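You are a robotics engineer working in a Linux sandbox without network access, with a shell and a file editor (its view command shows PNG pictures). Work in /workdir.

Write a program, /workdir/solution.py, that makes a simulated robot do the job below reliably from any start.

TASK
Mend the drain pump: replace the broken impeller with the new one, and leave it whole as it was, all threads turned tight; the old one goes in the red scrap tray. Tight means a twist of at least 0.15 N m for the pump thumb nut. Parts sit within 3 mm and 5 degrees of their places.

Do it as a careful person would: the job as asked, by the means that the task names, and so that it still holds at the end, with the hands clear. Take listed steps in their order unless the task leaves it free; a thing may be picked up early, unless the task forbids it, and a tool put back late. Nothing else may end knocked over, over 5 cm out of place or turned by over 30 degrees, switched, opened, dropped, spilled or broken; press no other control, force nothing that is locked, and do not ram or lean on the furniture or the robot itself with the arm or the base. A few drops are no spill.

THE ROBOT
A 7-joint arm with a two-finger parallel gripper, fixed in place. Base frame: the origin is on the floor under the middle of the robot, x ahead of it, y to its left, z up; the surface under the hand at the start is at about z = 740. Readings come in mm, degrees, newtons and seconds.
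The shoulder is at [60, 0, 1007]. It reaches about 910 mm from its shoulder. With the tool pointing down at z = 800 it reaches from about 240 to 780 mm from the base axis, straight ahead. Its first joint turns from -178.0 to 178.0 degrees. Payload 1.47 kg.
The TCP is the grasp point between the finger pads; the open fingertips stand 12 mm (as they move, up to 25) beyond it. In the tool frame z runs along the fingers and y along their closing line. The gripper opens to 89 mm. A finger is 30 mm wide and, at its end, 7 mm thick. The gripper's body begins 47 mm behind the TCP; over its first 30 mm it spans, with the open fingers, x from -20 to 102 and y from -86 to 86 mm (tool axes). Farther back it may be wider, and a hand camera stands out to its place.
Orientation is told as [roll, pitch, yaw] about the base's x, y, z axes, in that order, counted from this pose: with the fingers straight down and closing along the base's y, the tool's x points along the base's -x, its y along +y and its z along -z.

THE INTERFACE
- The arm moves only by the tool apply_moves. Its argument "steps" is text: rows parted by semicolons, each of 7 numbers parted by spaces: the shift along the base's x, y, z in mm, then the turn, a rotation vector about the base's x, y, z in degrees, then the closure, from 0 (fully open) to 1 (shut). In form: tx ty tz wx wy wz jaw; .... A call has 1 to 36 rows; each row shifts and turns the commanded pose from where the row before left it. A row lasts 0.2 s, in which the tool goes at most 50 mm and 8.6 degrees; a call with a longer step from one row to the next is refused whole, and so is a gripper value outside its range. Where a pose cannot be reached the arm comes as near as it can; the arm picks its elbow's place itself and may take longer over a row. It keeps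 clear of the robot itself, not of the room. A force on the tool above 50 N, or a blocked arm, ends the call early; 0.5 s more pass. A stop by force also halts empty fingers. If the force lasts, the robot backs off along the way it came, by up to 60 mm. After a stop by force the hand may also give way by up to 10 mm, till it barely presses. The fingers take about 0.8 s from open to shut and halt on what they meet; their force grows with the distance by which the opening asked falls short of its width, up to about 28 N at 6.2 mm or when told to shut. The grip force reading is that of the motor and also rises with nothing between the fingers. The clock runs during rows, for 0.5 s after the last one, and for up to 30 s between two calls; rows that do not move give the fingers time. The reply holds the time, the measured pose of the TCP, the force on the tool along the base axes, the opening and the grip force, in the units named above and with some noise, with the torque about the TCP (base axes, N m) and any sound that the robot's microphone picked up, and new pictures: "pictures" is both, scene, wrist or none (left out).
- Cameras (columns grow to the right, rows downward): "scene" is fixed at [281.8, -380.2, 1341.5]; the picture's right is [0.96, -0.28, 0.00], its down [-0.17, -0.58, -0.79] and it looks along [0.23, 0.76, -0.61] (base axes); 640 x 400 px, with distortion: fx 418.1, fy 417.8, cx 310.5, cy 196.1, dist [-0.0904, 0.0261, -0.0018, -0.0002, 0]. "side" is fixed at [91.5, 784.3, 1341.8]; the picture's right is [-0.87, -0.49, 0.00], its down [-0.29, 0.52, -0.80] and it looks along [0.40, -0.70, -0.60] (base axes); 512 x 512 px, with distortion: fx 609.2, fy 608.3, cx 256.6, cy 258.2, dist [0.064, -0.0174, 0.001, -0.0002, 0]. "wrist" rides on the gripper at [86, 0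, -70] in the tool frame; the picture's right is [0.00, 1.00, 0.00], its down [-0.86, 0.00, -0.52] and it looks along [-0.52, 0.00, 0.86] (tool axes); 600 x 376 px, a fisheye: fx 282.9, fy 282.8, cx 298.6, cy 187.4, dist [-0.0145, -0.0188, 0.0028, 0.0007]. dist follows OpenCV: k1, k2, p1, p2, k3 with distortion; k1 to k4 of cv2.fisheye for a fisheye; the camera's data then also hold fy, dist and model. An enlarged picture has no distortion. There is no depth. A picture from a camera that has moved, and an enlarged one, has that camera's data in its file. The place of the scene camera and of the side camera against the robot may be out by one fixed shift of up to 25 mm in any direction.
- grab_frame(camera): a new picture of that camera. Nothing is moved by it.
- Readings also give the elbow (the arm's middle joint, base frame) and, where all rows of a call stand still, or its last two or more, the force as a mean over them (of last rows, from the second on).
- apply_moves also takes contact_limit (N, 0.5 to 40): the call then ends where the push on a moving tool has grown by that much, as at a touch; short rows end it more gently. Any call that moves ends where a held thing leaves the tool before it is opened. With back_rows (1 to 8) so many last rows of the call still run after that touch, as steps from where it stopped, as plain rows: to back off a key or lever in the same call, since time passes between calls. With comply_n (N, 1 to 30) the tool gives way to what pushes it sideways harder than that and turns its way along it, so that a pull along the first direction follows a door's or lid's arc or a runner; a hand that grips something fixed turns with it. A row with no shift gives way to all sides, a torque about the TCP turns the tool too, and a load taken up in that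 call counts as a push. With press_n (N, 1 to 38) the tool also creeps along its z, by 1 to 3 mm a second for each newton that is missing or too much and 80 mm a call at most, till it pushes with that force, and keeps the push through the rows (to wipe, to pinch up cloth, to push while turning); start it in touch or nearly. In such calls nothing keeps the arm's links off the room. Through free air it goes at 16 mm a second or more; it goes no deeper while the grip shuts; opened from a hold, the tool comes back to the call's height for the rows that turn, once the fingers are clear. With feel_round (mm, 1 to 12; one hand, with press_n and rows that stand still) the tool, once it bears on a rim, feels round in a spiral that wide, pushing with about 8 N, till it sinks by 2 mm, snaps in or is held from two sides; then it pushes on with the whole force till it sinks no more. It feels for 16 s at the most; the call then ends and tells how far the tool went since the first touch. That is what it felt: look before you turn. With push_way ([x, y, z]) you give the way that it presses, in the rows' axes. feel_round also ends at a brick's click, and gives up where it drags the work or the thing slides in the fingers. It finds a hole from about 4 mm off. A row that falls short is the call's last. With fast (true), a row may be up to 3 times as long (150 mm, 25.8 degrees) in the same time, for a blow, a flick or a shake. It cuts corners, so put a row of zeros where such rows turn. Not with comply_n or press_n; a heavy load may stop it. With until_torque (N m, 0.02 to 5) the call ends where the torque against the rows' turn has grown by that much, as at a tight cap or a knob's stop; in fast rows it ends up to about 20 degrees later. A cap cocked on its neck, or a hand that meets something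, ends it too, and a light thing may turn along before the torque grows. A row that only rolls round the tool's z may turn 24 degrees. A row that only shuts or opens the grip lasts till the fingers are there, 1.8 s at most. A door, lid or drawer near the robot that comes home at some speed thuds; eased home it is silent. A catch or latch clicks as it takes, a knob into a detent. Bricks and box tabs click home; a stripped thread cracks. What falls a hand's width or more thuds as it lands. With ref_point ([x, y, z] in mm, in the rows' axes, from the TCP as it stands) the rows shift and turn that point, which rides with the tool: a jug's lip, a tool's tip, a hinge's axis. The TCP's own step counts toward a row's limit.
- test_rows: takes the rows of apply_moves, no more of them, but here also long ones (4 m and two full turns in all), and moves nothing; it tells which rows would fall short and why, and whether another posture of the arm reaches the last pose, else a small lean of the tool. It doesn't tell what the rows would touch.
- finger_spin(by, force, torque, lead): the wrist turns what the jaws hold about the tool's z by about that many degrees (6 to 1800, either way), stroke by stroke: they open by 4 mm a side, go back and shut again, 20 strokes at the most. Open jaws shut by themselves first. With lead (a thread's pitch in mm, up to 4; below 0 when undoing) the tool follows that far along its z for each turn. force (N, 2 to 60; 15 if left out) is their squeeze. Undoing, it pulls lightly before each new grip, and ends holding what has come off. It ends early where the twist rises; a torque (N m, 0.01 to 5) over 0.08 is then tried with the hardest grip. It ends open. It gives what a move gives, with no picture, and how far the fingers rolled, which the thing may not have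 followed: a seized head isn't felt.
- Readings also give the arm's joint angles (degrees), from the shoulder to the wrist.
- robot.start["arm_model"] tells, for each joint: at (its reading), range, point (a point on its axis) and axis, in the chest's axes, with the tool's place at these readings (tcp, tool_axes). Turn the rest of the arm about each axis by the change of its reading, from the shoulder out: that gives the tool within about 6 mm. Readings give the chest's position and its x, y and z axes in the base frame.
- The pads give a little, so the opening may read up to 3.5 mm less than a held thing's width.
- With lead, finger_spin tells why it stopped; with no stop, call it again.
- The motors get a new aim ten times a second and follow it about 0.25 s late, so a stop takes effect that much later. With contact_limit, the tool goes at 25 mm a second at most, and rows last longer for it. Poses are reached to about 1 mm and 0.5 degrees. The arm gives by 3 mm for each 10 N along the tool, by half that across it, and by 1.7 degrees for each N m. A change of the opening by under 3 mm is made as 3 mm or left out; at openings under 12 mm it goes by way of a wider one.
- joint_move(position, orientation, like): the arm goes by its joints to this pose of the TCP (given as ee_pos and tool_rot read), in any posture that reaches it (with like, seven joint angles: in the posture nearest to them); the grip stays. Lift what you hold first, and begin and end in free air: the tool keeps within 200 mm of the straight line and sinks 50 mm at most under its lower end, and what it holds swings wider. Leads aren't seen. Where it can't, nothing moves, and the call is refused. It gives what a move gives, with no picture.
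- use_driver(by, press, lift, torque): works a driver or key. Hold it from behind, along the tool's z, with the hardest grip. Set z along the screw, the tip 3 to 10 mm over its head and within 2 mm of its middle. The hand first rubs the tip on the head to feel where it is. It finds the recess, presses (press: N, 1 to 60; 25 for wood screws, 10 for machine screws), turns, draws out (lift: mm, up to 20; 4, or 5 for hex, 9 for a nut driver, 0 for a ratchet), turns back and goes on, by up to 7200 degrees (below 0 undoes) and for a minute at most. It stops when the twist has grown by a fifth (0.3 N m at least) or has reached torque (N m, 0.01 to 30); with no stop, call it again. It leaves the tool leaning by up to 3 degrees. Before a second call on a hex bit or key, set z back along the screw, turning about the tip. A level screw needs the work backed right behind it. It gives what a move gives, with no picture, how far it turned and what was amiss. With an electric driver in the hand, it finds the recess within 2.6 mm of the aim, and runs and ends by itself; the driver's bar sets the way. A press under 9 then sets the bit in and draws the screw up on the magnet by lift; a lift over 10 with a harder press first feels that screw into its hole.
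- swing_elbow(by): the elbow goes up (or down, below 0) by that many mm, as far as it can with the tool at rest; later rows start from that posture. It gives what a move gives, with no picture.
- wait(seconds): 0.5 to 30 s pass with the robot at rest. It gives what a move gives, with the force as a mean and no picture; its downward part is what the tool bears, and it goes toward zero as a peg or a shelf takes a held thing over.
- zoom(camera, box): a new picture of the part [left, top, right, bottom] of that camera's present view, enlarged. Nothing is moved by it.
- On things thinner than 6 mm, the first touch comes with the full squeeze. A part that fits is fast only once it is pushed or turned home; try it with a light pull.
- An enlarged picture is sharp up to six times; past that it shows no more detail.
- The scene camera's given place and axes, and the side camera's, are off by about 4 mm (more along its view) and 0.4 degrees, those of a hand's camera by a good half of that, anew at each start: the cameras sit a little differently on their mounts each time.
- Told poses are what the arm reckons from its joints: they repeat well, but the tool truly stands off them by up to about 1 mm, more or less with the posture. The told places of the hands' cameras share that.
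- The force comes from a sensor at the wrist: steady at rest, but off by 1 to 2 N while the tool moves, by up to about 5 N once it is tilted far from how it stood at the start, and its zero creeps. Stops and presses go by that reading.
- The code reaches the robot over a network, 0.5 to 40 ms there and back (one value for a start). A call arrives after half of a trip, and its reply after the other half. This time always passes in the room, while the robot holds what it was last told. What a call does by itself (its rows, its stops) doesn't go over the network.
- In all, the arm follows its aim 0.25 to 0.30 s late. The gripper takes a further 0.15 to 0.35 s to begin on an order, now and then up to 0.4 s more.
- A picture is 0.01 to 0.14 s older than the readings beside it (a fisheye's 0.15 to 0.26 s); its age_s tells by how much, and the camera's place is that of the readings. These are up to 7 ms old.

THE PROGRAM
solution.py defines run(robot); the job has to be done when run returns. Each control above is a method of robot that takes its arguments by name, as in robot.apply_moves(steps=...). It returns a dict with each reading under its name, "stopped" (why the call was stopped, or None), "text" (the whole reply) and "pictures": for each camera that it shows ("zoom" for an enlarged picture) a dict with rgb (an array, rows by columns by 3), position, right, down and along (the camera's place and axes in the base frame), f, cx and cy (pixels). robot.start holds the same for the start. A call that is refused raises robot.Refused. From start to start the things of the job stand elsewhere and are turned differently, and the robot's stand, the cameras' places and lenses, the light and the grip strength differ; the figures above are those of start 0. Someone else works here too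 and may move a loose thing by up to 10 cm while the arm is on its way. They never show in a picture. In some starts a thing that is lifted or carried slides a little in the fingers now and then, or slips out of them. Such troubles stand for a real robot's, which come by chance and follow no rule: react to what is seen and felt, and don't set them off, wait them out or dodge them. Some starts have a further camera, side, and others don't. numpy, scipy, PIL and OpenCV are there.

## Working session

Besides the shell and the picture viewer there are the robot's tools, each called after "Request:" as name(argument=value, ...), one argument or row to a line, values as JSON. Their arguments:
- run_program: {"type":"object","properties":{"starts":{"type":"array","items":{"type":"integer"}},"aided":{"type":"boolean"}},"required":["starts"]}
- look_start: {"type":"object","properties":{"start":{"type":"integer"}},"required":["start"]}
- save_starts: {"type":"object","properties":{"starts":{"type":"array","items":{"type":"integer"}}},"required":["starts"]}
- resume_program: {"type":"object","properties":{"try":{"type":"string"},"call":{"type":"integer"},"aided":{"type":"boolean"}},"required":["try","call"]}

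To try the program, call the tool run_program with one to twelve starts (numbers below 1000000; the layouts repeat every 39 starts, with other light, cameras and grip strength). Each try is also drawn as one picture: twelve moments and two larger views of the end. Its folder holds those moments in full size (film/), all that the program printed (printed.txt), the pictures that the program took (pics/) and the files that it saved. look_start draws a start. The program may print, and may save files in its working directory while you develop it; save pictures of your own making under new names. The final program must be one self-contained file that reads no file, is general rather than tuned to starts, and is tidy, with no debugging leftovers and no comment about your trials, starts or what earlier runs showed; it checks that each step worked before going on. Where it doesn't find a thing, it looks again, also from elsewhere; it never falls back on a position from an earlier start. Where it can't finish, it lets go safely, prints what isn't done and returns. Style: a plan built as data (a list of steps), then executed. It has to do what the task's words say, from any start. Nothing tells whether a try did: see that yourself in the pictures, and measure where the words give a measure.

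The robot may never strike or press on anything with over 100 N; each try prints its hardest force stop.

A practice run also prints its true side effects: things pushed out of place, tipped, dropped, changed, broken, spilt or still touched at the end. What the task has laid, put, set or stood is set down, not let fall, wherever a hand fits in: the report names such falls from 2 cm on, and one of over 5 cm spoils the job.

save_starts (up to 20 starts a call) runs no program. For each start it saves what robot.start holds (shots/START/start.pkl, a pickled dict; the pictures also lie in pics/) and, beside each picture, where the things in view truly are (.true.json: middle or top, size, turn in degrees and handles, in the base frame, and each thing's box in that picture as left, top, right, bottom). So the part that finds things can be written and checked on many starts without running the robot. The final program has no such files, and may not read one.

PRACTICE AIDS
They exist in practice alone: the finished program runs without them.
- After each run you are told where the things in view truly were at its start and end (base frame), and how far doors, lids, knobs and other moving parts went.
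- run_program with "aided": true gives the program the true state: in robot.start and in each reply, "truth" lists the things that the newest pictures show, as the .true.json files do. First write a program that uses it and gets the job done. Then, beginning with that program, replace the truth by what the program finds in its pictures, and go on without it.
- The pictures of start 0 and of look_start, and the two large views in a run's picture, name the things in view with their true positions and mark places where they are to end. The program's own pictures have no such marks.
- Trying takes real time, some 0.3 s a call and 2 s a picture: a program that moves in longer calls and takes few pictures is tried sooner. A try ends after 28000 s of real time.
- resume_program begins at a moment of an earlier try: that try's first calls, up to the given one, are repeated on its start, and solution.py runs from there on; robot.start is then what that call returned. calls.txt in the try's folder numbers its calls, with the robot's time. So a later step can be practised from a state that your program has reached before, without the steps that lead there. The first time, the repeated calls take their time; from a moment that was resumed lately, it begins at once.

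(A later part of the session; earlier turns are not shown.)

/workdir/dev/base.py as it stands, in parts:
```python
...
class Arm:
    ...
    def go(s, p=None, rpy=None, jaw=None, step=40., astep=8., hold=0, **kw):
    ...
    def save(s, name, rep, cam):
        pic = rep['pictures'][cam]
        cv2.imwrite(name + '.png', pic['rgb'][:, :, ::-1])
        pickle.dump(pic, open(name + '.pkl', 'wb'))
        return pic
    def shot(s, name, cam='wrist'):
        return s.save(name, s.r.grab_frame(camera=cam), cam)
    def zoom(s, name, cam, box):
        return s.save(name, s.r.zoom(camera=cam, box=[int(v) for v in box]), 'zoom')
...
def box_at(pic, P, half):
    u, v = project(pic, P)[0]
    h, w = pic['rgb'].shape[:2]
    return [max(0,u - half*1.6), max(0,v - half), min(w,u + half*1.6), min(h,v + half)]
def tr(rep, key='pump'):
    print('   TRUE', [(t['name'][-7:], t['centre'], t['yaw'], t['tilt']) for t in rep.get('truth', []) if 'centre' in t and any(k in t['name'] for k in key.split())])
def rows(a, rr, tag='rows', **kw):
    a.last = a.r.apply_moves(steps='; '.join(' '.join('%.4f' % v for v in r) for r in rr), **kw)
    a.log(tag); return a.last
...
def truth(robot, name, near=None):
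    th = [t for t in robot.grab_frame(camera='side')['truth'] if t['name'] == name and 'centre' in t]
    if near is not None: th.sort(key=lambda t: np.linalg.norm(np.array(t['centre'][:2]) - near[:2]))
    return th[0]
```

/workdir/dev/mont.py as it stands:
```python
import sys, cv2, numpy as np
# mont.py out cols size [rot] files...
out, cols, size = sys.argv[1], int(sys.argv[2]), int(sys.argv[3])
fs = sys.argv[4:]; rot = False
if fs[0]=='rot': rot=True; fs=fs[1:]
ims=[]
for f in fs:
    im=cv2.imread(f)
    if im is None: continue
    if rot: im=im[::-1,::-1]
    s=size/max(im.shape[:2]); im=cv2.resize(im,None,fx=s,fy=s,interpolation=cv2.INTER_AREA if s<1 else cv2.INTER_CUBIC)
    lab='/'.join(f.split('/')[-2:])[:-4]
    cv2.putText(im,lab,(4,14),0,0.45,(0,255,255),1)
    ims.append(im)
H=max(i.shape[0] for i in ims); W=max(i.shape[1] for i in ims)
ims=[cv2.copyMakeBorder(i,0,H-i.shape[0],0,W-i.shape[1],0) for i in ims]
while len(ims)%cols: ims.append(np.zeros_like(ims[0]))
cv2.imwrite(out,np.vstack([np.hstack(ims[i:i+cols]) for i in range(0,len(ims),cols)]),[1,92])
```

```bash
cd /workdir; d=runs/011_start0; head -48 $d/printed.txt | cut -c1-150 | grep -v "^\[{"; python3 dev/mont.py view/m.jpg 4 420 $d/i1z.png $d/i2z.png $d/i3z.png $d/h1z.png; tail -1 $d/calls.txt
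```

```text
go t 430.5 p [522.6, 231.6, 919.7] r [-0.2, 0.1, -45.9] F [0.2, 0.2, 0.2] T [-0.03, 0.03, 0.0] op 26.7 0.0 stop None
go t 432.6 p [448.0, 479.4, 919.2] r [-0.3, -0.1, -56.1] F [-0.1, 0.7, -0.1] T [-0.07, 0.0, 0.0] op 26.7 0.1 stop None
go t 434.0 p [448.7, 479.4, 799.4] r [-0.1, 0.0, -56.2] F [0.0, 0.2, 0.1] T [-0.03, 0.01, 0.0] op 26.7 0.2 stop None
go t 436.9 p [448.7, 479.1, 781.7] r [-0.1, 0.0, -56.2] F [0.0, 0.1, 0.7] T [-0.02, 0.01, -0.01] op 26.7 0.2 stop stopped in row 12: the force on the 
go t 438.3 p [448.7, 479.2, 782.0] r [-0.1, 0.0, -56.2] F [-0.1, 0.3, 0.8] T [-0.03, 0.0, -0.01] op 14.9 28.0 stop None
go t 439.2 p [448.1, 478.6, 799.1] r [-0.2, 0.0, -56.2] F [0.2, 0.1, -0.1] T [-0.01, 0.05, 0.0] op 14.9 28.1 stop None
   TRUE [('p motor', [523.0, 232.0, 797.0], -45.0, 0), ('mpeller', [448.0, 478.0, 773.0], 124.0, 0)]
go t 440.4 p [448.3, 478.6, 919.9] r [-0.3, 0.0, -56.2] F [0.1, 0.0, -0.4] T [-0.01, 0.04, 0.0] op 14.9 27.3 stop None
go t 442.4 p [521.7, 231.5, 920.1] r [-0.1, 0.1, -45.8] F [0.1, 0.1, 0.0] T [-0.01, 0.04, -0.01] op 14.9 27.9 stop None
go t 443.4 p [522.7, 232.0, 865.4] r [-0.1, 0.0, -45.9] F [0.3, 0.1, 0.0] T [-0.01, 0.05, 0.0] op 14.9 27.5 stop None
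   TRUE [('p motor', [523.0, 232.0, 797.0], -45.0, 0), ('mpeller', [523.0, 232.0, 839.0], 134.0, 0)]
go t 444.6 p [522.2, 232.0, 862.8] r [-0.1, 0.1, -45.9] F [0.1, 0.1, 0.1] T [-0.02, 0.03, 0.01] op 14.9 28.1 stop None
   TRUE [('p motor', [523.0, 232.0, 797.0], -45.0, 0), ('mpeller', [523.0, 232.0, 836.0], 134.0, 0)]
go t 445.7 p [522.1, 232.0, 861.9] r [-0.1, 0.0, -45.9] F [0.1, 0.1, 0.0] T [-0.01, 0.02, 0.0] op 14.9 27.8 stop None
   TRUE [('p motor', [523.0, 232.0, 797.0], -45.0, 0), ('mpeller', [523.0, 232.0, 835.0], 134.0, 0)]
go t 446.7 p [522.1, 231.9, 860.0] r [-0.1, 0.0, -45.9] F [0.1, 0.1, 0.1] T [-0.01, 0.03, 0.0] op 14.9 27.0 stop None
   TRUE [('p motor', [523.0, 232.0, 797.0], -45.0, 0), ('mpeller', [523.0, 232.0, 833.0], 134.0, 0)]
go t 447.8 p [522.3, 232.0, 859.0] r [-0.1, 0.0, -45.9] F [0.1, 0.0, 0.0] T [0.01, 0.04, 0.0] op 14.9 28.1 stop None
   TRUE [('p motor', [523.0, 232.0, 797.0], -45.0, 0), ('mpeller', [523.0, 232.0, 832.0], 134.0, 0)]
go t 448.8 p [522.3, 232.1, 857.0] r [-0.1, 0.0, -45.9] F [0.1, 0.0, 0.2] T [0.0, 0.04, -0.01] op 14.9 27.5 stop None
   TRUE [('p motor', [523.0, 232.0, 797.0], -45.0, 0), ('mpeller', [523.0, 232.0, 830.0], 134.0, 0)]
go t 449.9 p [522.2, 231.9, 855.8] r [-0.1, 0.0, -45.9] F [0.1, 0.1, 0.2] T [-0.01, 0.03, 0.0] op 14.9 28.7 stop None
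   TRUE [('p motor', [523.0, 232.0, 797.0], -45.0, 0), ('mpeller', [523.0, 232.0, 829.0], 134.0, 0)]
go t 450.9 p [522.4, 231.9, 853.7] r [-0.1, 0.0, -45.9] F [0.1, 0.2, 0.1] T [-0.02, 0.04, 0.0] op 14.9 28.1 stop None
   TRUE [('p motor', [523.0, 232.0, 797.0], -45.0, 0), ('mpeller', [523.0, 232.0, 827.0], 134.0, 0)]
go t 451.9 p [522.3, 232.3, 852.6] r [-0.1, 0.0, -45.9] F [0.3, 0.2, 0.0] T [-0.02, 0.06, 0.0] op 14.9 27.8 stop None
   TRUE [('p motor', [523.0, 232.0, 797.0], -45.0, 0), ('mpeller', [523.0, 232.0, 826.0], 134.0, 0)]
go t 453.0 p [522.6, 231.8, 850.3] r [-0.1, 0.0, -45.9] F [0.3, 0.0, 0.1] T [0.0, 0.05, 0.0] op 14.9 28.1 stop None
   TRUE [('p motor', [523.0, 232.0, 797.0], -45.0, 0), ('mpeller', [523.0, 232.0, 824.0], 134.0, 0)]
go t 454.1 p [522.3, 232.0, 849.4] r [-0.1, 0.0, -45.9] F [0.1, 0.1, 0.1] T [-0.01, 0.03, 0.0] op 14.9 28.3 stop None
   TRUE [('p motor', [523.0, 232.0, 797.0], -45.0, 0), ('mpeller', [523.0, 232.0, 823.0], 134.0, 0)]
go t 455.1 p [522.4, 232.0, 847.3] r [-0.1, 0.1, -45.9] F [0.1, 0.2, 0.1] T [-0.03, 0.03, 0.0] op 14.9 27.5 stop None
   TRUE [('p motor', [523.0, 232.0, 797.0], -45.0, 0), ('mpeller', [523.0, 232.0, 821.0], 134.0, 0)]
go t 456.1 p [522.6, 232.1, 846.9] r [-0.1, 0.0, -45.9] F [0.1, 0.4, 1.4] T [-0.04, 0.03, 0.0] op 14.9 27.6 stop None
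   TRUE [('p motor', [523.0, 232.0, 797.0], -45.0, 0), ('mpeller', [523.0, 232.0, 820.0], 134.0, 0)]
go t 457.2 p [522.6, 232.1, 846.9] r [-0.1, 0.0, -45.9] F [-1.3, -0.4, 4.6] T [-0.05, 0.06, 0.0] op 14.9 27.6 stop None
   TRUE [('p motor', [523.0, 232.0, 797.0], -45.0, 0), ('mpeller', [523.0, 232.0, 820.0], 134.0, 0)]
go t 458.2 p [522.6, 232.2, 846.9] r [-0.1, 0.0, -45.9] F [-3.2, -1.4, 8.4] T [-0.07, 0.11, 0.0] op 14.9 27.5 stop None
   TRUE [('p motor', [523.0, 232.0, 797.0], -45.0, 0), ('mpeller', [523.0, 232.0, 820.0], 134.0, 0)]
go t 459.3 p [522.6, 232.1, 846.9] r [-0.1, 0.0, -45.8] F [-3.8, -0.9, 11.5] T [-0.07, 0.16, 0.0] op 14.9 27.8 stop None
   TRUE [('p motor', [523.0, 232.0, 797.0], -45.0, 0), ('mpeller', [523.0, 232.0, 820.0], 134.0, 0)]
go t 460.4 p [522.6, 232.2, 846.8] r [-0.1, 0.0, -45.9] F [-5.7, -2.8, 14.2] T [-0.13, 0.19, 0.0] op 14.9 27.8 stop None
   TRUE [('p motor', [523.0, 232.0, 797.0], -45.0, 0), ('mpeller', [523.0, 232.0, 820.0], 134.0, 0)]
go t 462.2 p [522.6, 232.0, 846.9] r [-0.1, 0.0, -45.9] F [-0.3, 0.2, 2.8] T [-0.04, 0.04, 0.0] op 14.9 27.9 stop None
go t 463.0 p [522.7, 232.1, 846.9] r [-0.1, 0.0, -45.9] F [-0.5, 0.1, 2.8] T [-0.05, 0.04, 0.0] op 14.9 27.7 stop None
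go t 463.8 p [522.6, 232.0, 847.0] r [-0.1, 0.0, -45.9] F [0.1, 0.2, 0.7] T [-0.02, 0.02, 0.0] op 14.9 28.3 stop None
go t 465.2 p [522.4, 231.8, 847.5] r [-0.1, 0.0, -45.9] F [0.1, 0.1, 0.2] T [0.0, 0.03, 0.01] op 26.5 0.1 stop None
go t 466.0 p [521.9, 231.5, 868.6] r [-0.1, 0.0, -45.9] F [0.1, 0.1, 0.1] T [-0.01, 0.03, 0.0] op 26.5 0.1 stop None
298 480.9 s grab_frame
```

View /workdir/view/m.jpg

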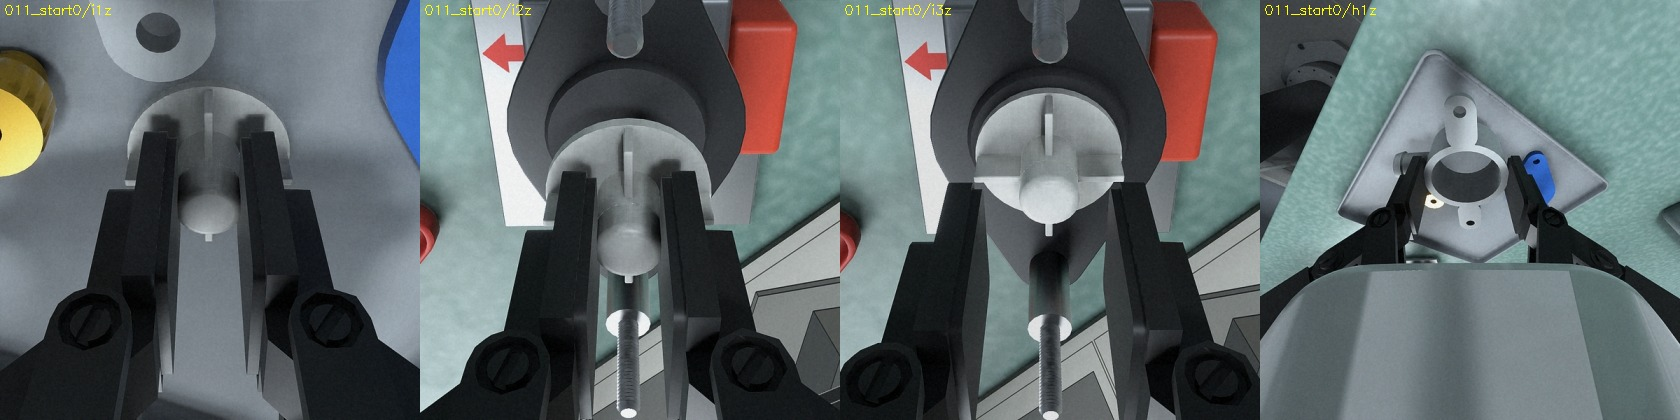

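```bash
cd /workdir; grep -E " 46[0-2]\." runs/011_start0/calls.txt; cat dev/base.py - > solution.py <<'E'
def brief(r):
    print('   ', [l for l in r['text'].split('\n') if not l.startswith(('time','ee_pos','tool_rot','contact_f','wrist_t','opening','finger_f','joint','elbow','chest'))])
def run(robot):
    a = Arm(robot); a.jaw = 1
    for k in range(12):
        r = rows(a, [[0,0,-1,0,0,0,1]]); brief(r)
        tr(robot.grab_frame(camera='side'), 'motor new')
        if r['contact_force'][2] > 34: break
    a.p = a.p + [0,0,-5-k]
    a.go([522.6,232,846], step=2)
    # pull test
    for k in range(3):
        r = rows(a, [[0,0,1,0,0,0,1]]); brief(r); a.p = a.p+[0,0,1]
    a.go([522.6,232,846], step=2)
    a.go(jaw=.7, hold=1)
    a.go([522.7, 231.8, 870]); tr(robot.grab_frame(camera='side'), 'motor new')
    p = a.shot('i3'); a.zoom('i3z', 'wrist', box_at(p, [523, 232, 830], 60))
    a.go([522.7, 231.8, 920])
    # housing
    t = truth(robot, 'pump housing'); yw = np.radians(t['yaw'])
    c = np.array(t['centre'][:2]) + 12.5*np.array([-np.sin(yw), np.cos(yw)]); print(c, t)
    a.go([*c, 920], [0,0,t['yaw']-4.4], jaw=.2)
    a.go([*c, 800]); a.go([*c, 791], hold=1)
    a.go(jaw=1, hold=2)
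    a.go([*c, 920]); tr(robot.grab_frame(camera='side'), 'motor housing')
    a.go([522.7, 231.8, 920], [0,0,-45.5-4.4]); tr(robot.grab_frame(camera='side'), 'motor housing')
    a.go([522.7, 231.8, 880]); tr(robot.grab_frame(camera='side'), 'motor housing')
    p = a.shot('h1'); a.zoom('h1z', 'wrist', box_at(p, a.p-[0,0,15], 130))
    r = a.go([522.7, 231.8, 840], step=2, contact_limit=5); brief(r); tr(robot.grab_frame(camera='side'), 'motor housing')
    for k in range(5):
        r = rows(a, [[0,0,-1,0,0,0,1]]); brief(r); a.p = a.p-[0,0,1]
    a.go(a.p+[0,0,5])
    a.go(jaw=.2, hold=1)
    a.go([522.7, 231.8, 920]); tr(robot.grab_frame(camera='side'), 'motor housing')
    t = truth(robot, 'pump cover'); c = t['centre'][:2]
    a.go([*c, 920], [0,0,t['yaw']], jaw=.55)
    a.go([*c, 800]); a.go([*c, 781], hold=1)
    a.go(jaw=1, hold=2)
    a.go([*c, 920]); tr(robot.grab_frame(camera='side'), 'motor cover')
    a.go([522.7, 231.8, 920], [0,0,-45.5]); tr(robot.grab_frame(camera='side'), 'motor cover')
    a.go([522.7, 231.8, 898]); tr(robot.grab_frame(camera='side'), 'motor cover')
    p = a.shot('c1'); a.zoom('c1z', 'wrist', box_at(p, a.p-[0,0,15], 130))
    r = a.go([522.7, 231.8, 860], step=2, contact_limit=5); brief(r); tr(robot.grab_frame(camera='side'), 'motor cover')
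    a.go(jaw=.55, hold=1)
    a.go([522.7, 231.8, 920]); tr(robot.grab_frame(camera='side'), 'pump')
E
```

```text
275 460.4 s apply_moves
276 460.4 s grab_frame
277 462.2 s apply_moves
```

Request:
resume_program(
  try="011_start0",
  call=275,
  aided=true,
)

```text
start 0: the program ran to its end; ended at 518 s after 75 calls; force stops 0; side effects: none; picture: runs/012_start0/film.png
truly, at the start (base frame, mm): pump motor middle [523.0, 233.0, 797.0], turned -46.0 degrees; pump housing middle [514.0, 224.0, 818.0], turned -46.0 degrees; pump cover middle [523.0, 233.0, 851.0], turned -46.0 degrees; new impeller middle [449.0, 479.0, 755.0], turned 124.0 degrees; pump thumb nut middle [488.0, 269.0, 850.0], turned -46.0 degrees; pump thumb nut middle [558.0, 197.0, 850.0], turned -46.0 degrees; red scrap tray top [466.0, 45.0, 744.0], turned -84.0 degrees; parts tray middle [435.0, 483.0, 747.0], turned -86.0 degrees; leaflet middle [737.0, 191.0, 873.0], turned -89.0 degrees; red scrap tray middle [466.0, 45.0, 747.0], turned -84.0 degrees
truly, at the end (base frame, mm): pump motor middle [523.0, 232.0, 797.0], turned -46.0 degrees; pump housing middle [378.0, 546.0, 760.0], turned -43.0 degrees; pump cover middle [523.0, 232.0, 872.0], turned -41.0 degrees; new impeller middle [523.0, 232.0, 820.0], turned 139.0 degrees; pump thumb nut middle [401.0, 420.0, 754.0], turned 12.0 degrees; pump thumb nut middle [400.0, 471.0, 754.0], turned -92.0 degrees; broken impeller middle [467.0, 46.0, 755.0], turned -45.0 degrees; red scrap tray top [466.0, 45.0, 744.0], turned -84.0 degrees; leaflet middle [737.0, 191.0, 873.0], turned -89.0 degrees; red scrap tray middle [466.0, 45.0, 747.0], turned -84.0 degrees; parts tray middle [435.0, 483.0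, 747.0], turned -86.0 degrees
] T [0.0, 0.0, 0.01] op 0.0 21.9 stop None
go t 501.6 p [522.7, 232.0, 855.6] r [0.0, 0.1, -49.8] F [0.1, -0.1, 0.2] T [0.02, 0.02, 0.01] op 71.3 0.0 stop None
go t 502.6 p [521.9, 232.4, 919.4] r [0.0, 0.1, -49.8] F [0.0, -0.2, 0.0] T [0.03, 0.0, 0.0] op 71.3 0.0 stop None
   TRUE [('p motor', [523.0, 232.0, 797.0], -46.0, 0), ('housing', [378.0, 546.0, 760.0], -43.0, 0)]
go t 504.9 p [489.4, 539.6, 919.4] r [0.2, -0.1, -46.3] F [0.3, 0.0, 0.5] T [-0.01, 0.02, 0.0] op 40.5 0.1 stop None
go t 506.3 p [488.9, 540.2, 798.9] r [0.0, -0.1, -46.2] F [0.0, 0.2, 0.1] T [-0.02, 0.02, 0.0] op 40.5 0.1 stop None
go t 507.3 p [489.0, 540.0, 780.4] r [0.1, -0.1, -46.2] F [0.3, -0.1, -0.1] T [0.02, 0.04, -0.01] op 40.5 0.0 stop None
go t 508.9 p [489.3, 540.3, 781.4] r [0.1, -0.1, -46.2] F [0.0, 0.0, 0.1] T [0.0, 0.02, -0.01] op 26.5 28.3 stop None
go t 510.3 p [489.1, 539.9, 919.4] r [0.0, -0.1, -46.2] F [0.2, 0.0, -0.8] T [-0.01, 0.03, 0.0] op 26.5 28.1 stop None
   TRUE [('p motor', [523.0, 232.0, 797.0], -46.0, 0), ('p cover', [489.0, 540.0, 899.0], -46.0, 0)]
go t 512.5 p [521.2, 231.9, 919.7] r [0.0, -0.2, -45.6] F [-0.2, 0.1, -0.5] T [-0.03, -0.01, 0.0] op 26.5 28.2 stop None
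   TRUE [('p motor', [523.0, 232.0, 797.0], -46.0, 0), ('p cover', [522.0, 231.0, 900.0], -41.0, 0)]
go t 513.4 p [522.8, 231.9, 898.1] r [0.0, -0.3, -45.7] F [0.1, 0.3, -0.3] T [-0.05, 0.03, 0.0] op 25.9 27.4 stop None
   TRUE [('p motor', [523.0, 232.0, 797.0], -46.0, 0), ('p cover', [523.0, 231.0, 878.0], -41.0, 0)]
go t 515.3 p [522.9, 232.4, 892.1] r [0.0, -0.3, -45.7] F [0.0, 0.0, 0.5] T [0.04, 0.06, 0.0] op 25.9 27.8 stop stopped in row 6: the force on the tool changed by as much as was asked; the commanded pose now lies on the row's line, as far along as the tool got
    ["stopped in row 6: the force on the tool changed by as much as was asked; the commanded pose now lies on the row's line, as far along as the tool got"]
   TRUE [('p motor', [523.0, 232.0, 797.0], -46.0, 0), ('p cover', [524.0, 232.0, 872.0], -41.0, 0)]
go t 516.8 p [522.9, 232.4, 892.1] r [0.0, -0.3, -45.7] F [0.1, 0.0, 0.1] T [0.0, 0.01, 0.0] op 39.7 0.2 stop None
go t 517.6 p [521.8, 231.7, 919.3] r [0.0, -0.3, -45.7] F [0.0, -0.1, 0.1] T [0.02, 0.03, 0.01] op 39.7 0.1 stop None
   TRUE [('p motor', [523.0, 232.0, 797.0], -46.0, 0), ('housing', [378.0, 546.0, 760.0], -43.0, 0), ('p cover', [523.0, 232.0, 872.0], -41.0, 0), ('umb nut', [401.0, 420.0, 754.0], 12.0, 0), ('umb nut', [400.0, 471.0, 754.0], -92.0, 0)]
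```

```bash
cd /workdir; d=runs/012_start0; head -70 $d/printed.txt | cut -c1-170 | grep -v "^    \[\]"
```

```text
rows t 461.1 p [522.6, 232.2, 847.2] r [0.0, -0.1, -45.8] F [-6.0, -2.1, 17.3] T [-0.11, 0.2, 0.0] op 14.9 28.0 stop None
   TRUE [('p motor', [523.0, 232.0, 797.0], -45.0, 0), ('mpeller', [523.0, 232.0, 820.0], 139.0, 0)]
rows t 462.0 p [522.6, 232.2, 847.2] r [0.0, -0.1, -45.8] F [-6.8, -2.6, 19.2] T [-0.13, 0.23, 0.0] op 14.9 27.7 stop None
   TRUE [('p motor', [523.0, 232.0, 797.0], -45.0, 0), ('mpeller', [523.0, 232.0, 820.0], 139.0, 0)]
rows t 462.9 p [522.6, 232.2, 847.1] r [0.0, -0.1, -45.8] F [-7.7, -3.1, 21.1] T [-0.13, 0.25, 0.0] op 14.9 27.3 stop None
   TRUE [('p motor', [523.0, 232.0, 797.0], -45.0, 0), ('mpeller', [523.0, 232.0, 820.0], 139.0, 0)]
rows t 463.7 p [522.6, 232.2, 847.1] r [0.0, -0.1, -45.8] F [-8.4, -3.6, 22.9] T [-0.14, 0.28, -0.01] op 14.9 27.4 stop None
   TRUE [('p motor', [523.0, 232.0, 797.0], -45.0, 0), ('mpeller', [523.0, 232.0, 820.0], 139.0, 0)]
rows t 464.6 p [522.6, 232.2, 847.1] r [0.0, -0.1, -45.8] F [-9.4, -4.1, 24.9] T [-0.14, 0.3, -0.01] op 14.9 28.0 stop None
   TRUE [('p motor', [523.0, 232.0, 797.0], -45.0, 0), ('mpeller', [523.0, 232.0, 820.0], 139.0, 0)]
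rows t 465.4 p [522.6, 232.2, 847.1] r [0.0, -0.1, -45.8] F [-10.0, -4.4, 26.6] T [-0.18, 0.33, -0.01] op 14.9 27.5 stop None
   TRUE [('p motor', [523.0, 232.0, 797.0], -45.0, 0), ('mpeller', [523.0, 232.0, 820.0], 139.0, 0)]
rows t 466.2 p [522.6, 232.2, 847.1] r [0.0, -0.1, -45.8] F [-11.0, -5.0, 28.5] T [-0.18, 0.33, -0.01] op 14.9 27.6 stop None
   TRUE [('p motor', [523.0, 232.0, 797.0], -46.0, 0), ('mpeller', [523.0, 232.0, 820.0], 139.0, 0)]
rows t 467.1 p [522.6, 232.2, 847.1] r [0.0, -0.1, -45.8] F [-11.1, -5.0, 28.7] T [-0.18, 0.32, -0.01] op 14.9 28.1 stop None
   TRUE [('p motor', [523.0, 232.0, 797.0], -46.0, 0), ('mpeller', [523.0, 232.0, 820.0], 139.0, 0)]
rows t 468.0 p [522.6, 232.2, 847.0] r [0.0, -0.2, -45.8] F [-12.0, -5.6, 30.5] T [-0.19, 0.35, -0.01] op 14.9 27.9 stop None
   TRUE [('p motor', [523.0, 232.0, 797.0], -46.0, 0), ('mpeller', [523.0, 232.0, 820.0], 139.0, 0)]
rows t 468.8 p [522.6, 232.2, 847.0] r [0.0, -0.2, -45.8] F [-12.8, -6.0, 32.3] T [-0.22, 0.39, -0.01] op 14.9 28.1 stop None
   TRUE [('p motor', [523.0, 232.0, 797.0], -46.0, 0), ('mpeller', [523.0, 232.0, 820.0], 139.0, 0)]
rows t 469.7 p [522.7, 232.3, 847.0] r [-0.1, -0.2, -45.8] F [-13.6, -6.4, 34.3] T [-0.23, 0.42, -0.01] op 14.9 28.1 stop None
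   TRUE [('p motor', [523.0, 232.0, 797.0], -46.0, 0), ('mpeller', [523.0, 232.0, 820.0], 139.0, 0)]
go t 471.7 p [522.7, 232.2, 847.2] r [0.0, -0.1, -45.8] F [-2.6, -0.2, 9.8] T [-0.07, 0.07, 0.0] op 14.9 27.8 stop None
rows t 472.5 p [522.7, 232.1, 847.2] r [0.0, 0.0, -45.8] F [-1.6, 0.3, 7.9] T [-0.05, 0.06, 0.0] op 14.9 27.6 stop None
rows t 473.3 p [522.7, 232.1, 847.3] r [0.0, 0.0, -45.8] F [-0.8, 0.6, 5.9] T [-0.04, 0.03, 0.0] op 14.9 28.0 stop None
rows t 474.1 p [522.7, 232.1, 847.3] r [-0.1, 0.0, -45.9] F [-0.8, -0.3, 4.7] T [-0.04, 0.02, 0.0] op 14.9 27.5 stop None
go t 475.1 p [522.7, 232.1, 847.2] r [0.0, 0.0, -45.8] F [-2.4, -0.2, 9.6] T [-0.06, 0.1, 0.0] op 14.9 28.2 stop None
go t 476.9 p [522.4, 231.9, 847.3] r [-0.1, 0.0, -45.9] F [0.1, 0.1, 0.2] T [-0.01, 0.03, 0.0] op 26.5 0.1 stop None
go t 477.8 p [521.6, 231.9, 866.4] r [-0.1, 0.0, -45.9] F [0.1, 0.1, 0.0] T [0.0, 0.04, 0.0] op 26.5 0.1 stop None
   TRUE [('p motor', [523.0, 232.0, 797.0], -46.0, 0), ('mpeller', [523.0, 232.0, 820.0], 139.0, 0)]
go t 478.9 p [521.9, 231.7, 915.9] r [-0.1, 0.0, -45.9] F [0.1, 0.2, 0.0] T [-0.03, 0.04, 0.0] op 26.5 0.1 stop None
[379.83883476 549.83883476] {'name': 'pump housing', 'centre': [371.0, 541.0, 760.0], 'size': [118.0, 83.0, 32.0], 'yaw': -45.0, 'tilt': 0, 'foot_top_z': [744.0, 776.0]}
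go t 481.6 p [379.1, 549.2, 916.3] r [-0.1, 0.0, -49.4] F [0.1, 0.4, -0.1] T [-0.05, 0.02, -0.01] op 70.7 0.1 stop None
go t 482.8 p [379.2, 549.0, 796.9] r [-0.1, 0.1, -49.4] F [0.1, 0.4, 0.4] T [-0.06, 0.03, 0.0] op 70.7 0.2 stop None
go t 483.8 p [379.3, 549.2, 787.0] r [0.0, 0.1, -49.4] F [-0.1, 0.0, 0.3] T [0.0, 0.01, 0.0] op 70.7 0.0 stop None
go t 485.9 p [379.3, 549.2, 787.2] r [-0.1, 0.1, -49.4] F [0.0, 0.1, 0.3] T [-0.01, 0.02, 0.01] op 57.5 27.7 stop None
go t 487.8 p [378.6, 549.0, 916.0] r [-0.1, 0.0, -49.3] F [-0.1, 0.1, -0.1] T [-0.01, 0.0, 0.0] op 8.9 2.6 stop stopped in row 4: the held thing left the tool; the comman
   TRUE [('p motor', [523.0, 232.0, 797.0], -46.0, 0), ('housing', [378.0, 546.0, 760.0], -43.0, 0)]
go t 490.2 p [522.1, 232.3, 920.1] r [0.1, 0.3, -49.7] F [-0.1, 0.3, 0.2] T [-0.03, -0.02, 0.0] op 0.0 18.7 stop None
   TRUE [('p motor', [523.0, 232.0, 797.0], -46.0, 0), ('housing', [378.0, 546.0, 760.0], -43.0, 0)]
go t 491.2 p [522.1, 232.3, 879.6] r [0.0, 0.1, -49.8] F [0.0, 0.0, -0.1] T [0.0, 0.02, -0.01] op 0.0 18.2 stop None
   TRUE [('p motor', [523.0, 232.0, 797.0], -46.0, 0), ('housing', [378.0, 546.0, 760.0], -43.0, 0)]
go t 494.8 p [522.7, 232.0, 855.8] r [0.0, 0.1, -49.8] F [0.0, -0.1, 0.7] T [-0.01, 0.02, 0.0] op 0.0 18.6 stop stopped in row 14: the force on the tool changed by as muc
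    ["stopped in row 14: the force on the tool changed by as much as was asked; the commanded pose now lies on the row's line, as far along as the tool got"]
   TRUE [('p motor', [523.0, 232.0, 797.0], -46.0, 0), ('housing', [378.0, 546.0, 760.0], -43.0, 0)]
rows t 495.7 p [522.9, 232.1, 855.8] r [0.1, 0.1, -49.8] F [0.1, 0.1, 2.3] T [-0.01, 0.02, 0.0] op 0.0 22.1 stop None
rows t 496.5 p [523.0, 232.2, 855.7] r [0.1, 0.1, -49.8] F [-0.7, -0.2, 4.5] T [-0.03, 0.03, 0.0] op 0.0 22.3 stop None
rows t 497.2 p [523.0, 232.2, 855.7] r [0.1, 0.1, -49.8] F [-1.6, -0.8, 6.4] T [-0.04, 0.06, 0.01] op 0.0 22.1 stop None
rows t 498.1 p [523.0, 232.3, 855.7] r [0.1, 0.1, -49.8] F [-2.7, -1.3, 8.4] T [-0.05, 0.08, 0.0] op 0.0 21.5 stop None
rows t 498.9 p [523.0, 232.3, 855.7] r [0.1, 0.0, -49.8] F [-3.5, -1.8, 10.2] T [-0.05, 0.12, 0.0] op 0.0 22.0 stop None
go t 499.6 p [522.9, 232.2, 855.8] r [0.0, 0.1, -49.8] F [0.2, 0.1, 1.2] T [0.0, 0.0, 0.01] op 0.0 21.9 stop None
```

View /workdir/runs/012_start0/film.png

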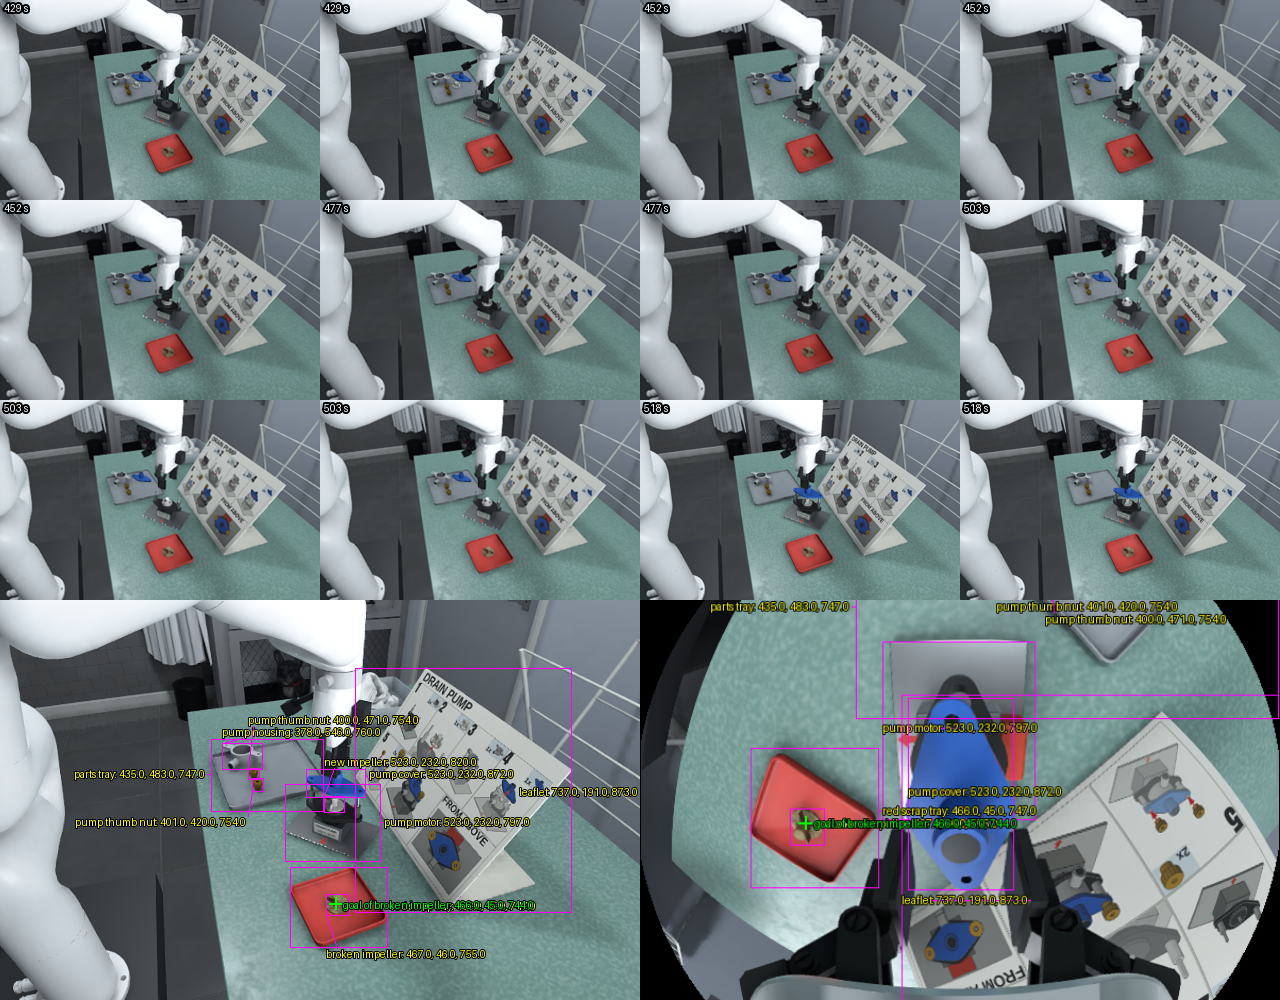

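```bash
cd /workdir; grep -E " 45[4-7]\." runs/011_start0/calls.txt; cat >> dev/base.py <<'E'
def brief(r):
    x = [l for l in r['text'].split('\n') if not l.startswith(('time','ee_pos','tool_rot','contact_f','wrist_t','opening','finger_f','joint','elbow','chest'))]
    if x: print('   ', x)
E
cat dev/base.py - > solution.py <<'E'
def run(robot):
    a = Arm(robot); a.jaw = 1
    off = np.zeros(3)
    for k in range(24):
        F = np.array(a.last['contact_force'])
        d = [0.12*F[0] - 0.0, 0.12*F[1], -1.0]
        off += d
        r = rows(a, [d+[0,0,0,1]]); brief(r)
        tr(robot.grab_frame(camera='side'), 'motor new')
        if r['contact_force'][2] > 38 or r['ee_pos'][2] < 846: break
    print(off)
    rows(a, [list(-off/4)+[0,0,0,1]]*4)
    for k in range(5):
        r = rows(a, [[0,0,1,0,0,0,1]]); brief(r)
    tr(robot.grab_frame(camera='side'), 'motor new')
E
```

```text
263 454.1 s apply_moves
264 454.1 s grab_frame
265 455.1 s apply_moves
266 455.1 s grab_frame
267 456.1 s apply_moves
268 456.2 s grab_frame
269 457.2 s apply_moves
270 457.2 s grab_frame
```

Request:
resume_program(
  try="011_start0",
  call=267,
  aided=true,
)

```text
start 0: the program ran to its end; ended at 482 s after 55 calls; force stops 0; side effects: impeller is still touched; picture: runs/013_start0/film.png
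truly, at the start (base frame, mm): pump motor middle [523.0, 233.0, 797.0], turned -46.0 degrees; pump housing middle [514.0, 224.0, 818.0], turned -46.0 degrees; pump cover middle [523.0, 233.0, 851.0], turned -46.0 degrees; new impeller middle [449.0, 479.0, 755.0], turned 124.0 degrees; pump thumb nut middle [488.0, 269.0, 850.0], turned -46.0 degrees; pump thumb nut middle [558.0, 197.0, 850.0], turned -46.0 degrees; red scrap tray top [466.0, 45.0, 744.0], turned -84.0 degrees; parts tray middle [435.0, 483.0, 747.0], turned -86.0 degrees; leaflet middle [737.0, 191.0, 873.0], turned -89.0 degrees; red scrap tray middle [466.0, 45.0, 747.0], turned -84.0 degrees
truly, at the end (base frame, mm): pump motor middle [523.0, 232.0, 797.0], turned -46.0 degrees; pump housing middle [371.0, 541.0, 760.0], turned -45.0 degrees; pump cover middle [489.0, 540.0, 761.0], turned -46.0 degrees; new impeller middle [522.0, 232.0, 819.0], turned 141.0 degrees; pump thumb nut middle [401.0, 420.0, 754.0], turned 12.0 degrees; pump thumb nut middle [400.0, 471.0, 754.0], turned -92.0 degrees; broken impeller middle [467.0, 46.0, 755.0], turned -45.0 degrees; red scrap tray top [466.0, 45.0, 744.0], turned -84.0 degrees; leaflet middle [737.0, 191.0, 873.0], turned -89.0 degrees; red scrap tray middle [466.0, 45.0, 747.0], turned -84.0 degrees; parts tray middle [435.0, 483.0, 747.0], turned -86.0 degrees
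5.0, 0), ('mpeller', [523.0, 232.0, 820.0], 141.0, 0)]
rows t 471.4 p [522.0, 232.0, 847.2] r [1.1, -0.5, -45.9] F [-2.3, -1.0, 29.3] T [-0.09, 0.08, 0.0] op 14.9 27.4 stop None
   TRUE [('p motor', [523.0, 232.0, 797.0], -45.0, 0), ('mpeller', [523.0, 232.0, 820.0], 141.0, 0)]
rows t 472.3 p [522.0, 232.1, 846.5] r [1.0, -0.5, -45.9] F [-2.8, -1.3, 29.7] T [-0.1, 0.12, 0.0] op 14.9 27.7 stop None
    ['heard: snap']
   TRUE [('p motor', [523.0, 232.0, 797.0], -45.0, 0), ('mpeller', [523.0, 232.0, 819.0], 141.0, 0)]
rows t 473.1 p [522.0, 232.1, 846.5] r [1.0, -0.6, -45.9] F [-3.1, -1.4, 31.2] T [-0.13, 0.12, 0.0] op 14.9 27.9 stop None
   TRUE [('p motor', [523.0, 232.0, 797.0], -45.0, 0), ('mpeller', [523.0, 232.0, 819.0], 141.0, 0)]
rows t 474.0 p [522.0, 232.1, 846.5] r [1.0, -0.6, -45.9] F [-3.9, -1.9, 33.1] T [-0.14, 0.15, 0.0] op 14.9 28.1 stop None
   TRUE [('p motor', [523.0, 232.0, 797.0], -45.0, 0), ('mpeller', [523.0, 232.0, 819.0], 141.0, 0)]
rows t 474.8 p [521.9, 232.1, 846.5] r [1.2, -0.7, -45.8] F [-2.2, -0.8, 33.6] T [-0.14, 0.11, 0.01] op 14.9 27.5 stop None
   TRUE [('p motor', [523.0, 232.0, 797.0], -45.0, 0), ('mpeller', [523.0, 232.0, 819.0], 141.0, 0)]
rows t 475.7 p [521.9, 232.1, 846.5] r [1.2, -0.7, -45.8] F [-2.9, -1.3, 35.4] T [-0.14, 0.13, 0.02] op 14.9 27.8 stop None
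   TRUE [('p motor', [523.0, 232.0, 797.0], -45.0, 0), ('mpeller', [523.0, 232.0, 819.0], 141.0, 0)]
rows t 476.5 p [521.9, 232.1, 846.4] r [1.3, -0.7, -45.8] F [-4.0, -1.8, 37.5] T [-0.15, 0.14, 0.02] op 14.9 27.6 stop None
   TRUE [('p motor', [523.0, 232.0, 797.0], -45.0, 0), ('mpeller', [523.0, 232.0, 819.0], 141.0, 0)]
[ -7.944  -3.444 -24.   ]
rows t 478.0 p [522.5, 232.2, 846.5] r [0.0, 0.0, -45.9] F [-0.4, -0.1, 2.7] T [0.02, -0.03, 0.02] op 14.9 27.8 stop None
rows t 478.8 p [522.5, 232.2, 846.5] r [0.0, 0.1, -45.8] F [0.1, 0.0, 0.5] T [0.06, -0.04, 0.03] op 14.9 27.3 stop None
rows t 479.6 p [522.5, 232.2, 846.5] r [0.0, 0.1, -45.8] F [0.8, 0.5, -2.2] T [0.04, -0.04, 0.02] op 14.9 27.9 stop None
rows t 480.4 p [522.5, 232.2, 846.6] r [0.0, 0.1, -45.8] F [1.1, 0.7, -5.0] T [0.03, -0.03, 0.03] op 14.9 28.3 stop None
rows t 481.2 p [522.5, 232.2, 846.6] r [-0.1, 0.1, -45.8] F [1.3, 0.9, -8.0] T [0.03, -0.03, 0.03] op 14.9 27.8 stop None
rows t 482.0 p [522.4, 232.1, 846.6] r [-0.1, 0.1, -45.9] F [1.1, 0.7, -10.8] T [0.01, 0.01, 0.01] op 14.9 28.2 stop None
   TRUE [('p motor', [523.0, 232.0, 797.0], -46.0, 0), ('mpeller', [522.0, 232.0, 819.0], 141.0, 0)]
```

```bash
cd /workdir; d=runs/013_start0; head -38 $d/printed.txt | cut -c1-130 | paste - - | sed 's/TRUE.*mpeller//'
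```

```text
rows t 456.9 p [522.6, 232.1, 847.6] r [0.0, 0.1, -45.8] F [-1.4, 0.3, 5.6] T [-0.02, 0.09, 0.0] op 14.9 28.2 stop None	   ', [523.0, 232.0, 820.0], 141.0, 0)]
rows t 457.8 p [522.5, 232.1, 847.6] r [0.1, 0.0, -45.9] F [-0.4, 0.1, 6.6] T [-0.04, 0.08, 0.0] op 14.9 27.9 stop None	   ', [523.0, 232.0, 820.0], 141.0, 0)]
rows t 458.7 p [522.5, 232.1, 847.6] r [0.1, 0.0, -45.9] F [-1.0, -0.4, 8.5] T [-0.04, 0.12, 0.0] op 14.9 28.1 stop None	   ', [523.0, 232.0, 820.0], 141.0, 0)]
rows t 459.5 p [522.5, 232.1, 847.6] r [0.1, -0.1, -45.9] F [-1.8, -0.8, 10.4] T [-0.07, 0.14, 0.0] op 14.9 27.8 stop None	   ', [523.0, 232.0, 820.0], 141.0, 0)]
rows t 460.4 p [522.5, 232.1, 847.5] r [0.1, -0.1, -45.9] F [-2.7, -1.3, 12.3] T [-0.08, 0.17, 0.0] op 14.9 27.9 stop None	   ', [523.0, 232.0, 820.0], 141.0, 0)]
rows t 461.2 p [522.5, 232.2, 847.5] r [0.0, -0.1, -45.9] F [-3.5, -1.7, 14.1] T [-0.1, 0.2, 0.01] op 14.9 27.7 stop None	   ', [523.0, 232.0, 820.0], 141.0, 0)]
rows t 462.1 p [522.5, 232.2, 847.5] r [0.0, -0.1, -45.9] F [-4.5, -2.2, 16.1] T [-0.12, 0.21, 0.01] op 14.9 28.8 stop None	   ', [523.0, 232.0, 820.0], 141.0, 0)]
rows t 462.9 p [522.4, 232.1, 847.5] r [0.2, -0.2, -45.9] F [-2.6, -0.9, 16.2] T [-0.13, 0.17, 0.0] op 14.9 27.8 stop None	   ', [523.0, 232.0, 820.0], 141.0, 0)]
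rows t 463.8 p [522.4, 232.2, 847.5] r [0.2, -0.2, -45.9] F [-3.4, -1.5, 18.3] T [-0.12, 0.2, 0.0] op 14.9 28.5 stop None	   ', [523.0, 232.0, 820.0], 141.0, 0)]
rows t 464.6 p [522.4, 232.2, 847.5] r [0.2, -0.2, -45.9] F [-4.1, -1.9, 20.0] T [-0.14, 0.22, 0.0] op 14.9 27.5 stop None	   ', [523.0, 232.0, 820.0], 141.0, 0)]
rows t 465.5 p [522.2, 232.1, 847.5] r [0.5, -0.3, -45.9] F [-1.6, -0.6, 18.9] T [-0.11, 0.16, 0.01] op 14.9 27.6 stop None	   ', [523.0, 232.0, 820.0], 141.0, 0)]
rows t 466.3 p [522.3, 232.2, 847.4] r [0.5, -0.3, -45.9] F [-3.4, -1.4, 22.3] T [-0.14, 0.18, 0.0] op 14.9 28.3 stop None	   ', [523.0, 232.0, 820.0], 141.0, 0)]
rows t 467.2 p [522.3, 232.2, 847.4] r [0.5, -0.3, -45.9] F [-3.3, -1.5, 22.3] T [-0.13, 0.18, 0.0] op 14.9 27.7 stop None	   ', [523.0, 232.0, 820.0], 141.0, 0)]
rows t 468.0 p [522.3, 232.2, 847.4] r [0.5, -0.3, -45.9] F [-4.1, -2.1, 24.3] T [-0.13, 0.2, 0.0] op 14.9 28.0 stop None	   ', [523.0, 232.0, 820.0], 141.0, 0)]
rows t 468.9 p [522.1, 232.1, 847.4] r [0.8, -0.4, -45.9] F [-2.5, -1.2, 24.9] T [-0.09, 0.15, -0.01] op 14.9 27.5 stop None	   ', [523.0, 232.0, 820.0], 141.0, 0)]
rows t 469.7 p [522.1, 232.1, 847.3] r [0.8, -0.4, -45.9] F [-3.3, -1.5, 26.7] T [-0.13, 0.16, -0.01] op 14.9 27.5 stop None	   ', [523.0, 232.0, 820.0], 141.0, 0)]
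rows t 470.6 p [522.1, 232.2, 847.3] r [0.8, -0.5, -45.9] F [-4.1, -1.9, 28.6] T [-0.14, 0.18, -0.01] op 14.9 27.8 stop None	   ', [523.0, 232.0, 820.0], 141.0, 0)]
rows t 471.4 p [522.0, 232.0, 847.2] r [1.1, -0.5, -45.9] F [-2.3, -1.0, 29.3] T [-0.09, 0.08, 0.0] op 14.9 27.4 stop None	   ', [523.0, 232.0, 820.0], 141.0, 0)]
rows t 472.3 p [522.0, 232.1, 846.5] r [1.0, -0.5, -45.9] F [-2.8, -1.3, 29.7] T [-0.1, 0.12, 0.0] op 14.9 27.7 stop None	    ['heard: snap']
```

```bash
cd /workdir; cat > /tmp/b.py <<'E'
import pickle, json, glob, numpy as np
for s in range(39):
    d=pickle.load(open(f'shots/{s}/start.pkl','rb'))
    th=[]
    for f in glob.glob(f'shots/{s}/pics/*true.json'):
        th+=[t for t in json.load(open(f))['things'] if 'centre' in t]
    r=lambda n: max(np.hypot(t['centre'][0]-60,t['centre'][1]) for t in th if t['name']==n)
    P=np.array(d['arm_model']['point'])
    print(s, P[0], np.round(np.linalg.norm(np.diff(P,axis=0),axis=1)), 'imp %.0f nut %.0f'%(r('new impeller'), r('pump thumb nut')))
E
python3 /tmp/b.py; cat runs/003_start0/pics/012_zoom.json; echo; cat runs/003_start0/pics/011_wrist.json; echo; cat runs/003_start0/pics/017_zoom.json;  echo; cat runs/003_start0/pics/016_wrist.json
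cat dev/base.py - > solution.py <<'E'
def run(robot):
    a = Arm(robot)
    T = {}
    def keep(r):
        for t in r.get('truth', []):
            if 'centre' in t: T[t['name'] + str(np.round(np.array(t['centre']) / 30))] = t
    keep(robot.start)
    a.go([a.p[0], a.p[1], max(a.p[2], 1080)])
    for i, (p, y) in enumerate([([450, 150, 1100], -90), ([450, 420, 1100], -60), ([480, 300, 1100], -150)]):
        a.go(p, [0, 0, y]); print(a.last['joint angles'], a.last['elbow'])
        r = robot.grab_frame(camera='wrist'); keep(r); a.save('s%d' % i, r, 'wrist')
    json.dump(list(T.values()), open('truth.json', 'w'))
E
```

```text
0 [60.  0.  0.] [  0. 293.  53. 351.   0. 123.] imp 617 nut 536
1 [60.  0.  0.] [  0. 293.  52. 351.   0. 123.] imp 797 nut 645
2 [60.  0.  0.] [  0. 293.  52. 351.   0. 123.] imp 848 nut 644
3 [60.  0.  0.] [  0. 293.  53. 351.   0. 123.] imp 820 nut 665
4 [60.  0.  0.] [  0. 293.  52. 351.   0. 123.] imp 719 nut 522
5 [60.  0.  0.] [  0. 293.  52. 351.   0. 123.] imp 650 nut 494
6 [60.  0.  0.] [  0. 293.  52. 351.   0. 123.] imp 827 nut 600
7 [60.  0.  0.] [  0. 293.  53. 351.   0. 123.] imp 629 nut 427
8 [60.  0.  0.] [  0. 293.  52. 351.   0. 123.] imp 835 nut 713
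9 [60.  0.  0.] [  0. 293.  53. 351.   0. 123.] imp 765 nut 657
10 [60.  0.  0.] [  0. 293.  53. 351.   0. 123.] imp 754 nut 676
11 [60.  0.  0.] [  0. 293.  52. 351.   0. 123.] imp 776 nut 599
12 [60.  0.  0.] [  0. 293.  53. 351.   0. 123.] imp 755 nut 625
13 [60.  0.  0.] [  0. 293.  52. 351.   0. 123.] imp 745 nut 626
14 [60.  0.  0.] [  0. 293.  53. 351.   0. 123.] imp 831 nut 612
15 [60.  0.  0.] [  0. 293.  53. 351.   0. 123.] imp 731 nut 608
16 [60.  0.  0.] [  0. 293.  52. 351.   0. 123.] imp 774 nut 531
17 [60.  0.  0.] [  0. 293.  53. 351.   0. 123.] imp 576 nut 524
18 [60.  0.  0.] [  0. 293.  53. 351.   0. 123.] imp 719 nut 525
19 [60.  0.  0.] [  0. 293.  52. 351.   0. 123.] imp 640 nut 536
20 [60.  0.  0.] [  0. 293.  53. 351.   0. 123.] imp 654 nut 443
21 [60.  0.  0.] [  0. 293.  52. 351.   0. 123.] imp 747 nut 702
22 [60.  0.  0.] [  0. 293.  52. 351.   0. 123.] imp 726 nut 688
23 [60.  0.  0.] [  0. 293.  53. 351.   0. 123.] imp 841 nut 645
24 [60.  0.  0.] [  0. 293.  53. 351.   0. 123.] imp 735 nut 576
25 [60.  0.  0.] [  0. 293.  53. 351.   0. 123.] imp 751 nut 598
26 [60.  0.  0.] [  0. 293.  53. 351.   0. 123.] imp 794 nut 633
27 [60.  0.  0.] [  0. 293.  52. 351.   0. 123.] imp 787 nut 613
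28 [60.  0.  0.] [  0. 293.  52. 351.   0. 123.] imp 785 nut 576
29 [60.  0.  0.] [  0. 293.  52. 351.   0. 123.] imp 834 nut 667
30 [60.  0.  0.] [  0. 293.  53. 351.   0. 123.] imp 821 nut 572
31 [60.  0.  0.] [  0. 293.  52. 351.   0. 123.] imp 860 nut 629
32 [60.  0.  0.] [  0. 293.  52. 351.   0. 123.] imp 737 nut 544
33 [60.  0.  0.] [  0. 293.  52. 351.   0. 123.] imp 621 nut 617
34 [60.  0.  0.] [  0. 293.  53. 351.   0. 123.] imp 830 nut 588
35 [60.  0.  0.] [  0. 293.  53. 351.   0. 123.] imp 770 nut 507
36 [60.  0.  0.] [  0. 293.  52. 351.   0. 123.] imp 745 nut 612
37 [60.  0.  0.] [  0. 293.  53. 351.   0. 123.] imp 735 nut 581
38 [60.  0.  0.] [  0. 293.  53. 351.   0. 123.] imp 652 nut 464
{"position": [414.9, 233.3, 1019.1], "right": [0.0014, 1.0, 0.0017], "down": [0.8583, -0.002, 0.5132], "along": [0.5132, 0.0008, -0.8583], "f": 439.0, "cx": 306.3, "cy": 315.3, "age_s": 0.192}
{"position": [414.3, 233.7, 1020.2], "right": [0.0008, 1.0, 0.0033], "down": [0.8567, -0.0024, 0.5158], "along": [0.5158, 0.0024, -0.8567], "f": 282.9, "cx": 298.6, "cy": 187.4, "fy": 282.8, "dist": [-0.0145, -0.0188, 0.0028, 0.0007], "model": "fisheye", "age_s": 0.189}
{"position": [362.6, 478.7, 879.7], "right": [0.0007, 1.0, 0.0022], "down": [0.8567, -0.0018, 0.5157], "along": [0.5157, 0.0015, -0.8567], "f": 1009.2, "cx": 302.2, "cy": 232.9, "age_s": 0.171}
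{"position": [362.6, 478.7, 879.7], "right": [0.0007, 1.0, 0.0022], "down": [0.8567, -0.0018, 0.5157], "along": [0.5157, 0.0015, -0.8567], "f": 282.9, "cx": 298.6, "cy": 187.4, "fy": 282.8, "dist": [-0.0145, -0.0188, 0.0028, 0.0007], "model": "fisheye", "age_s": 0.178}
```

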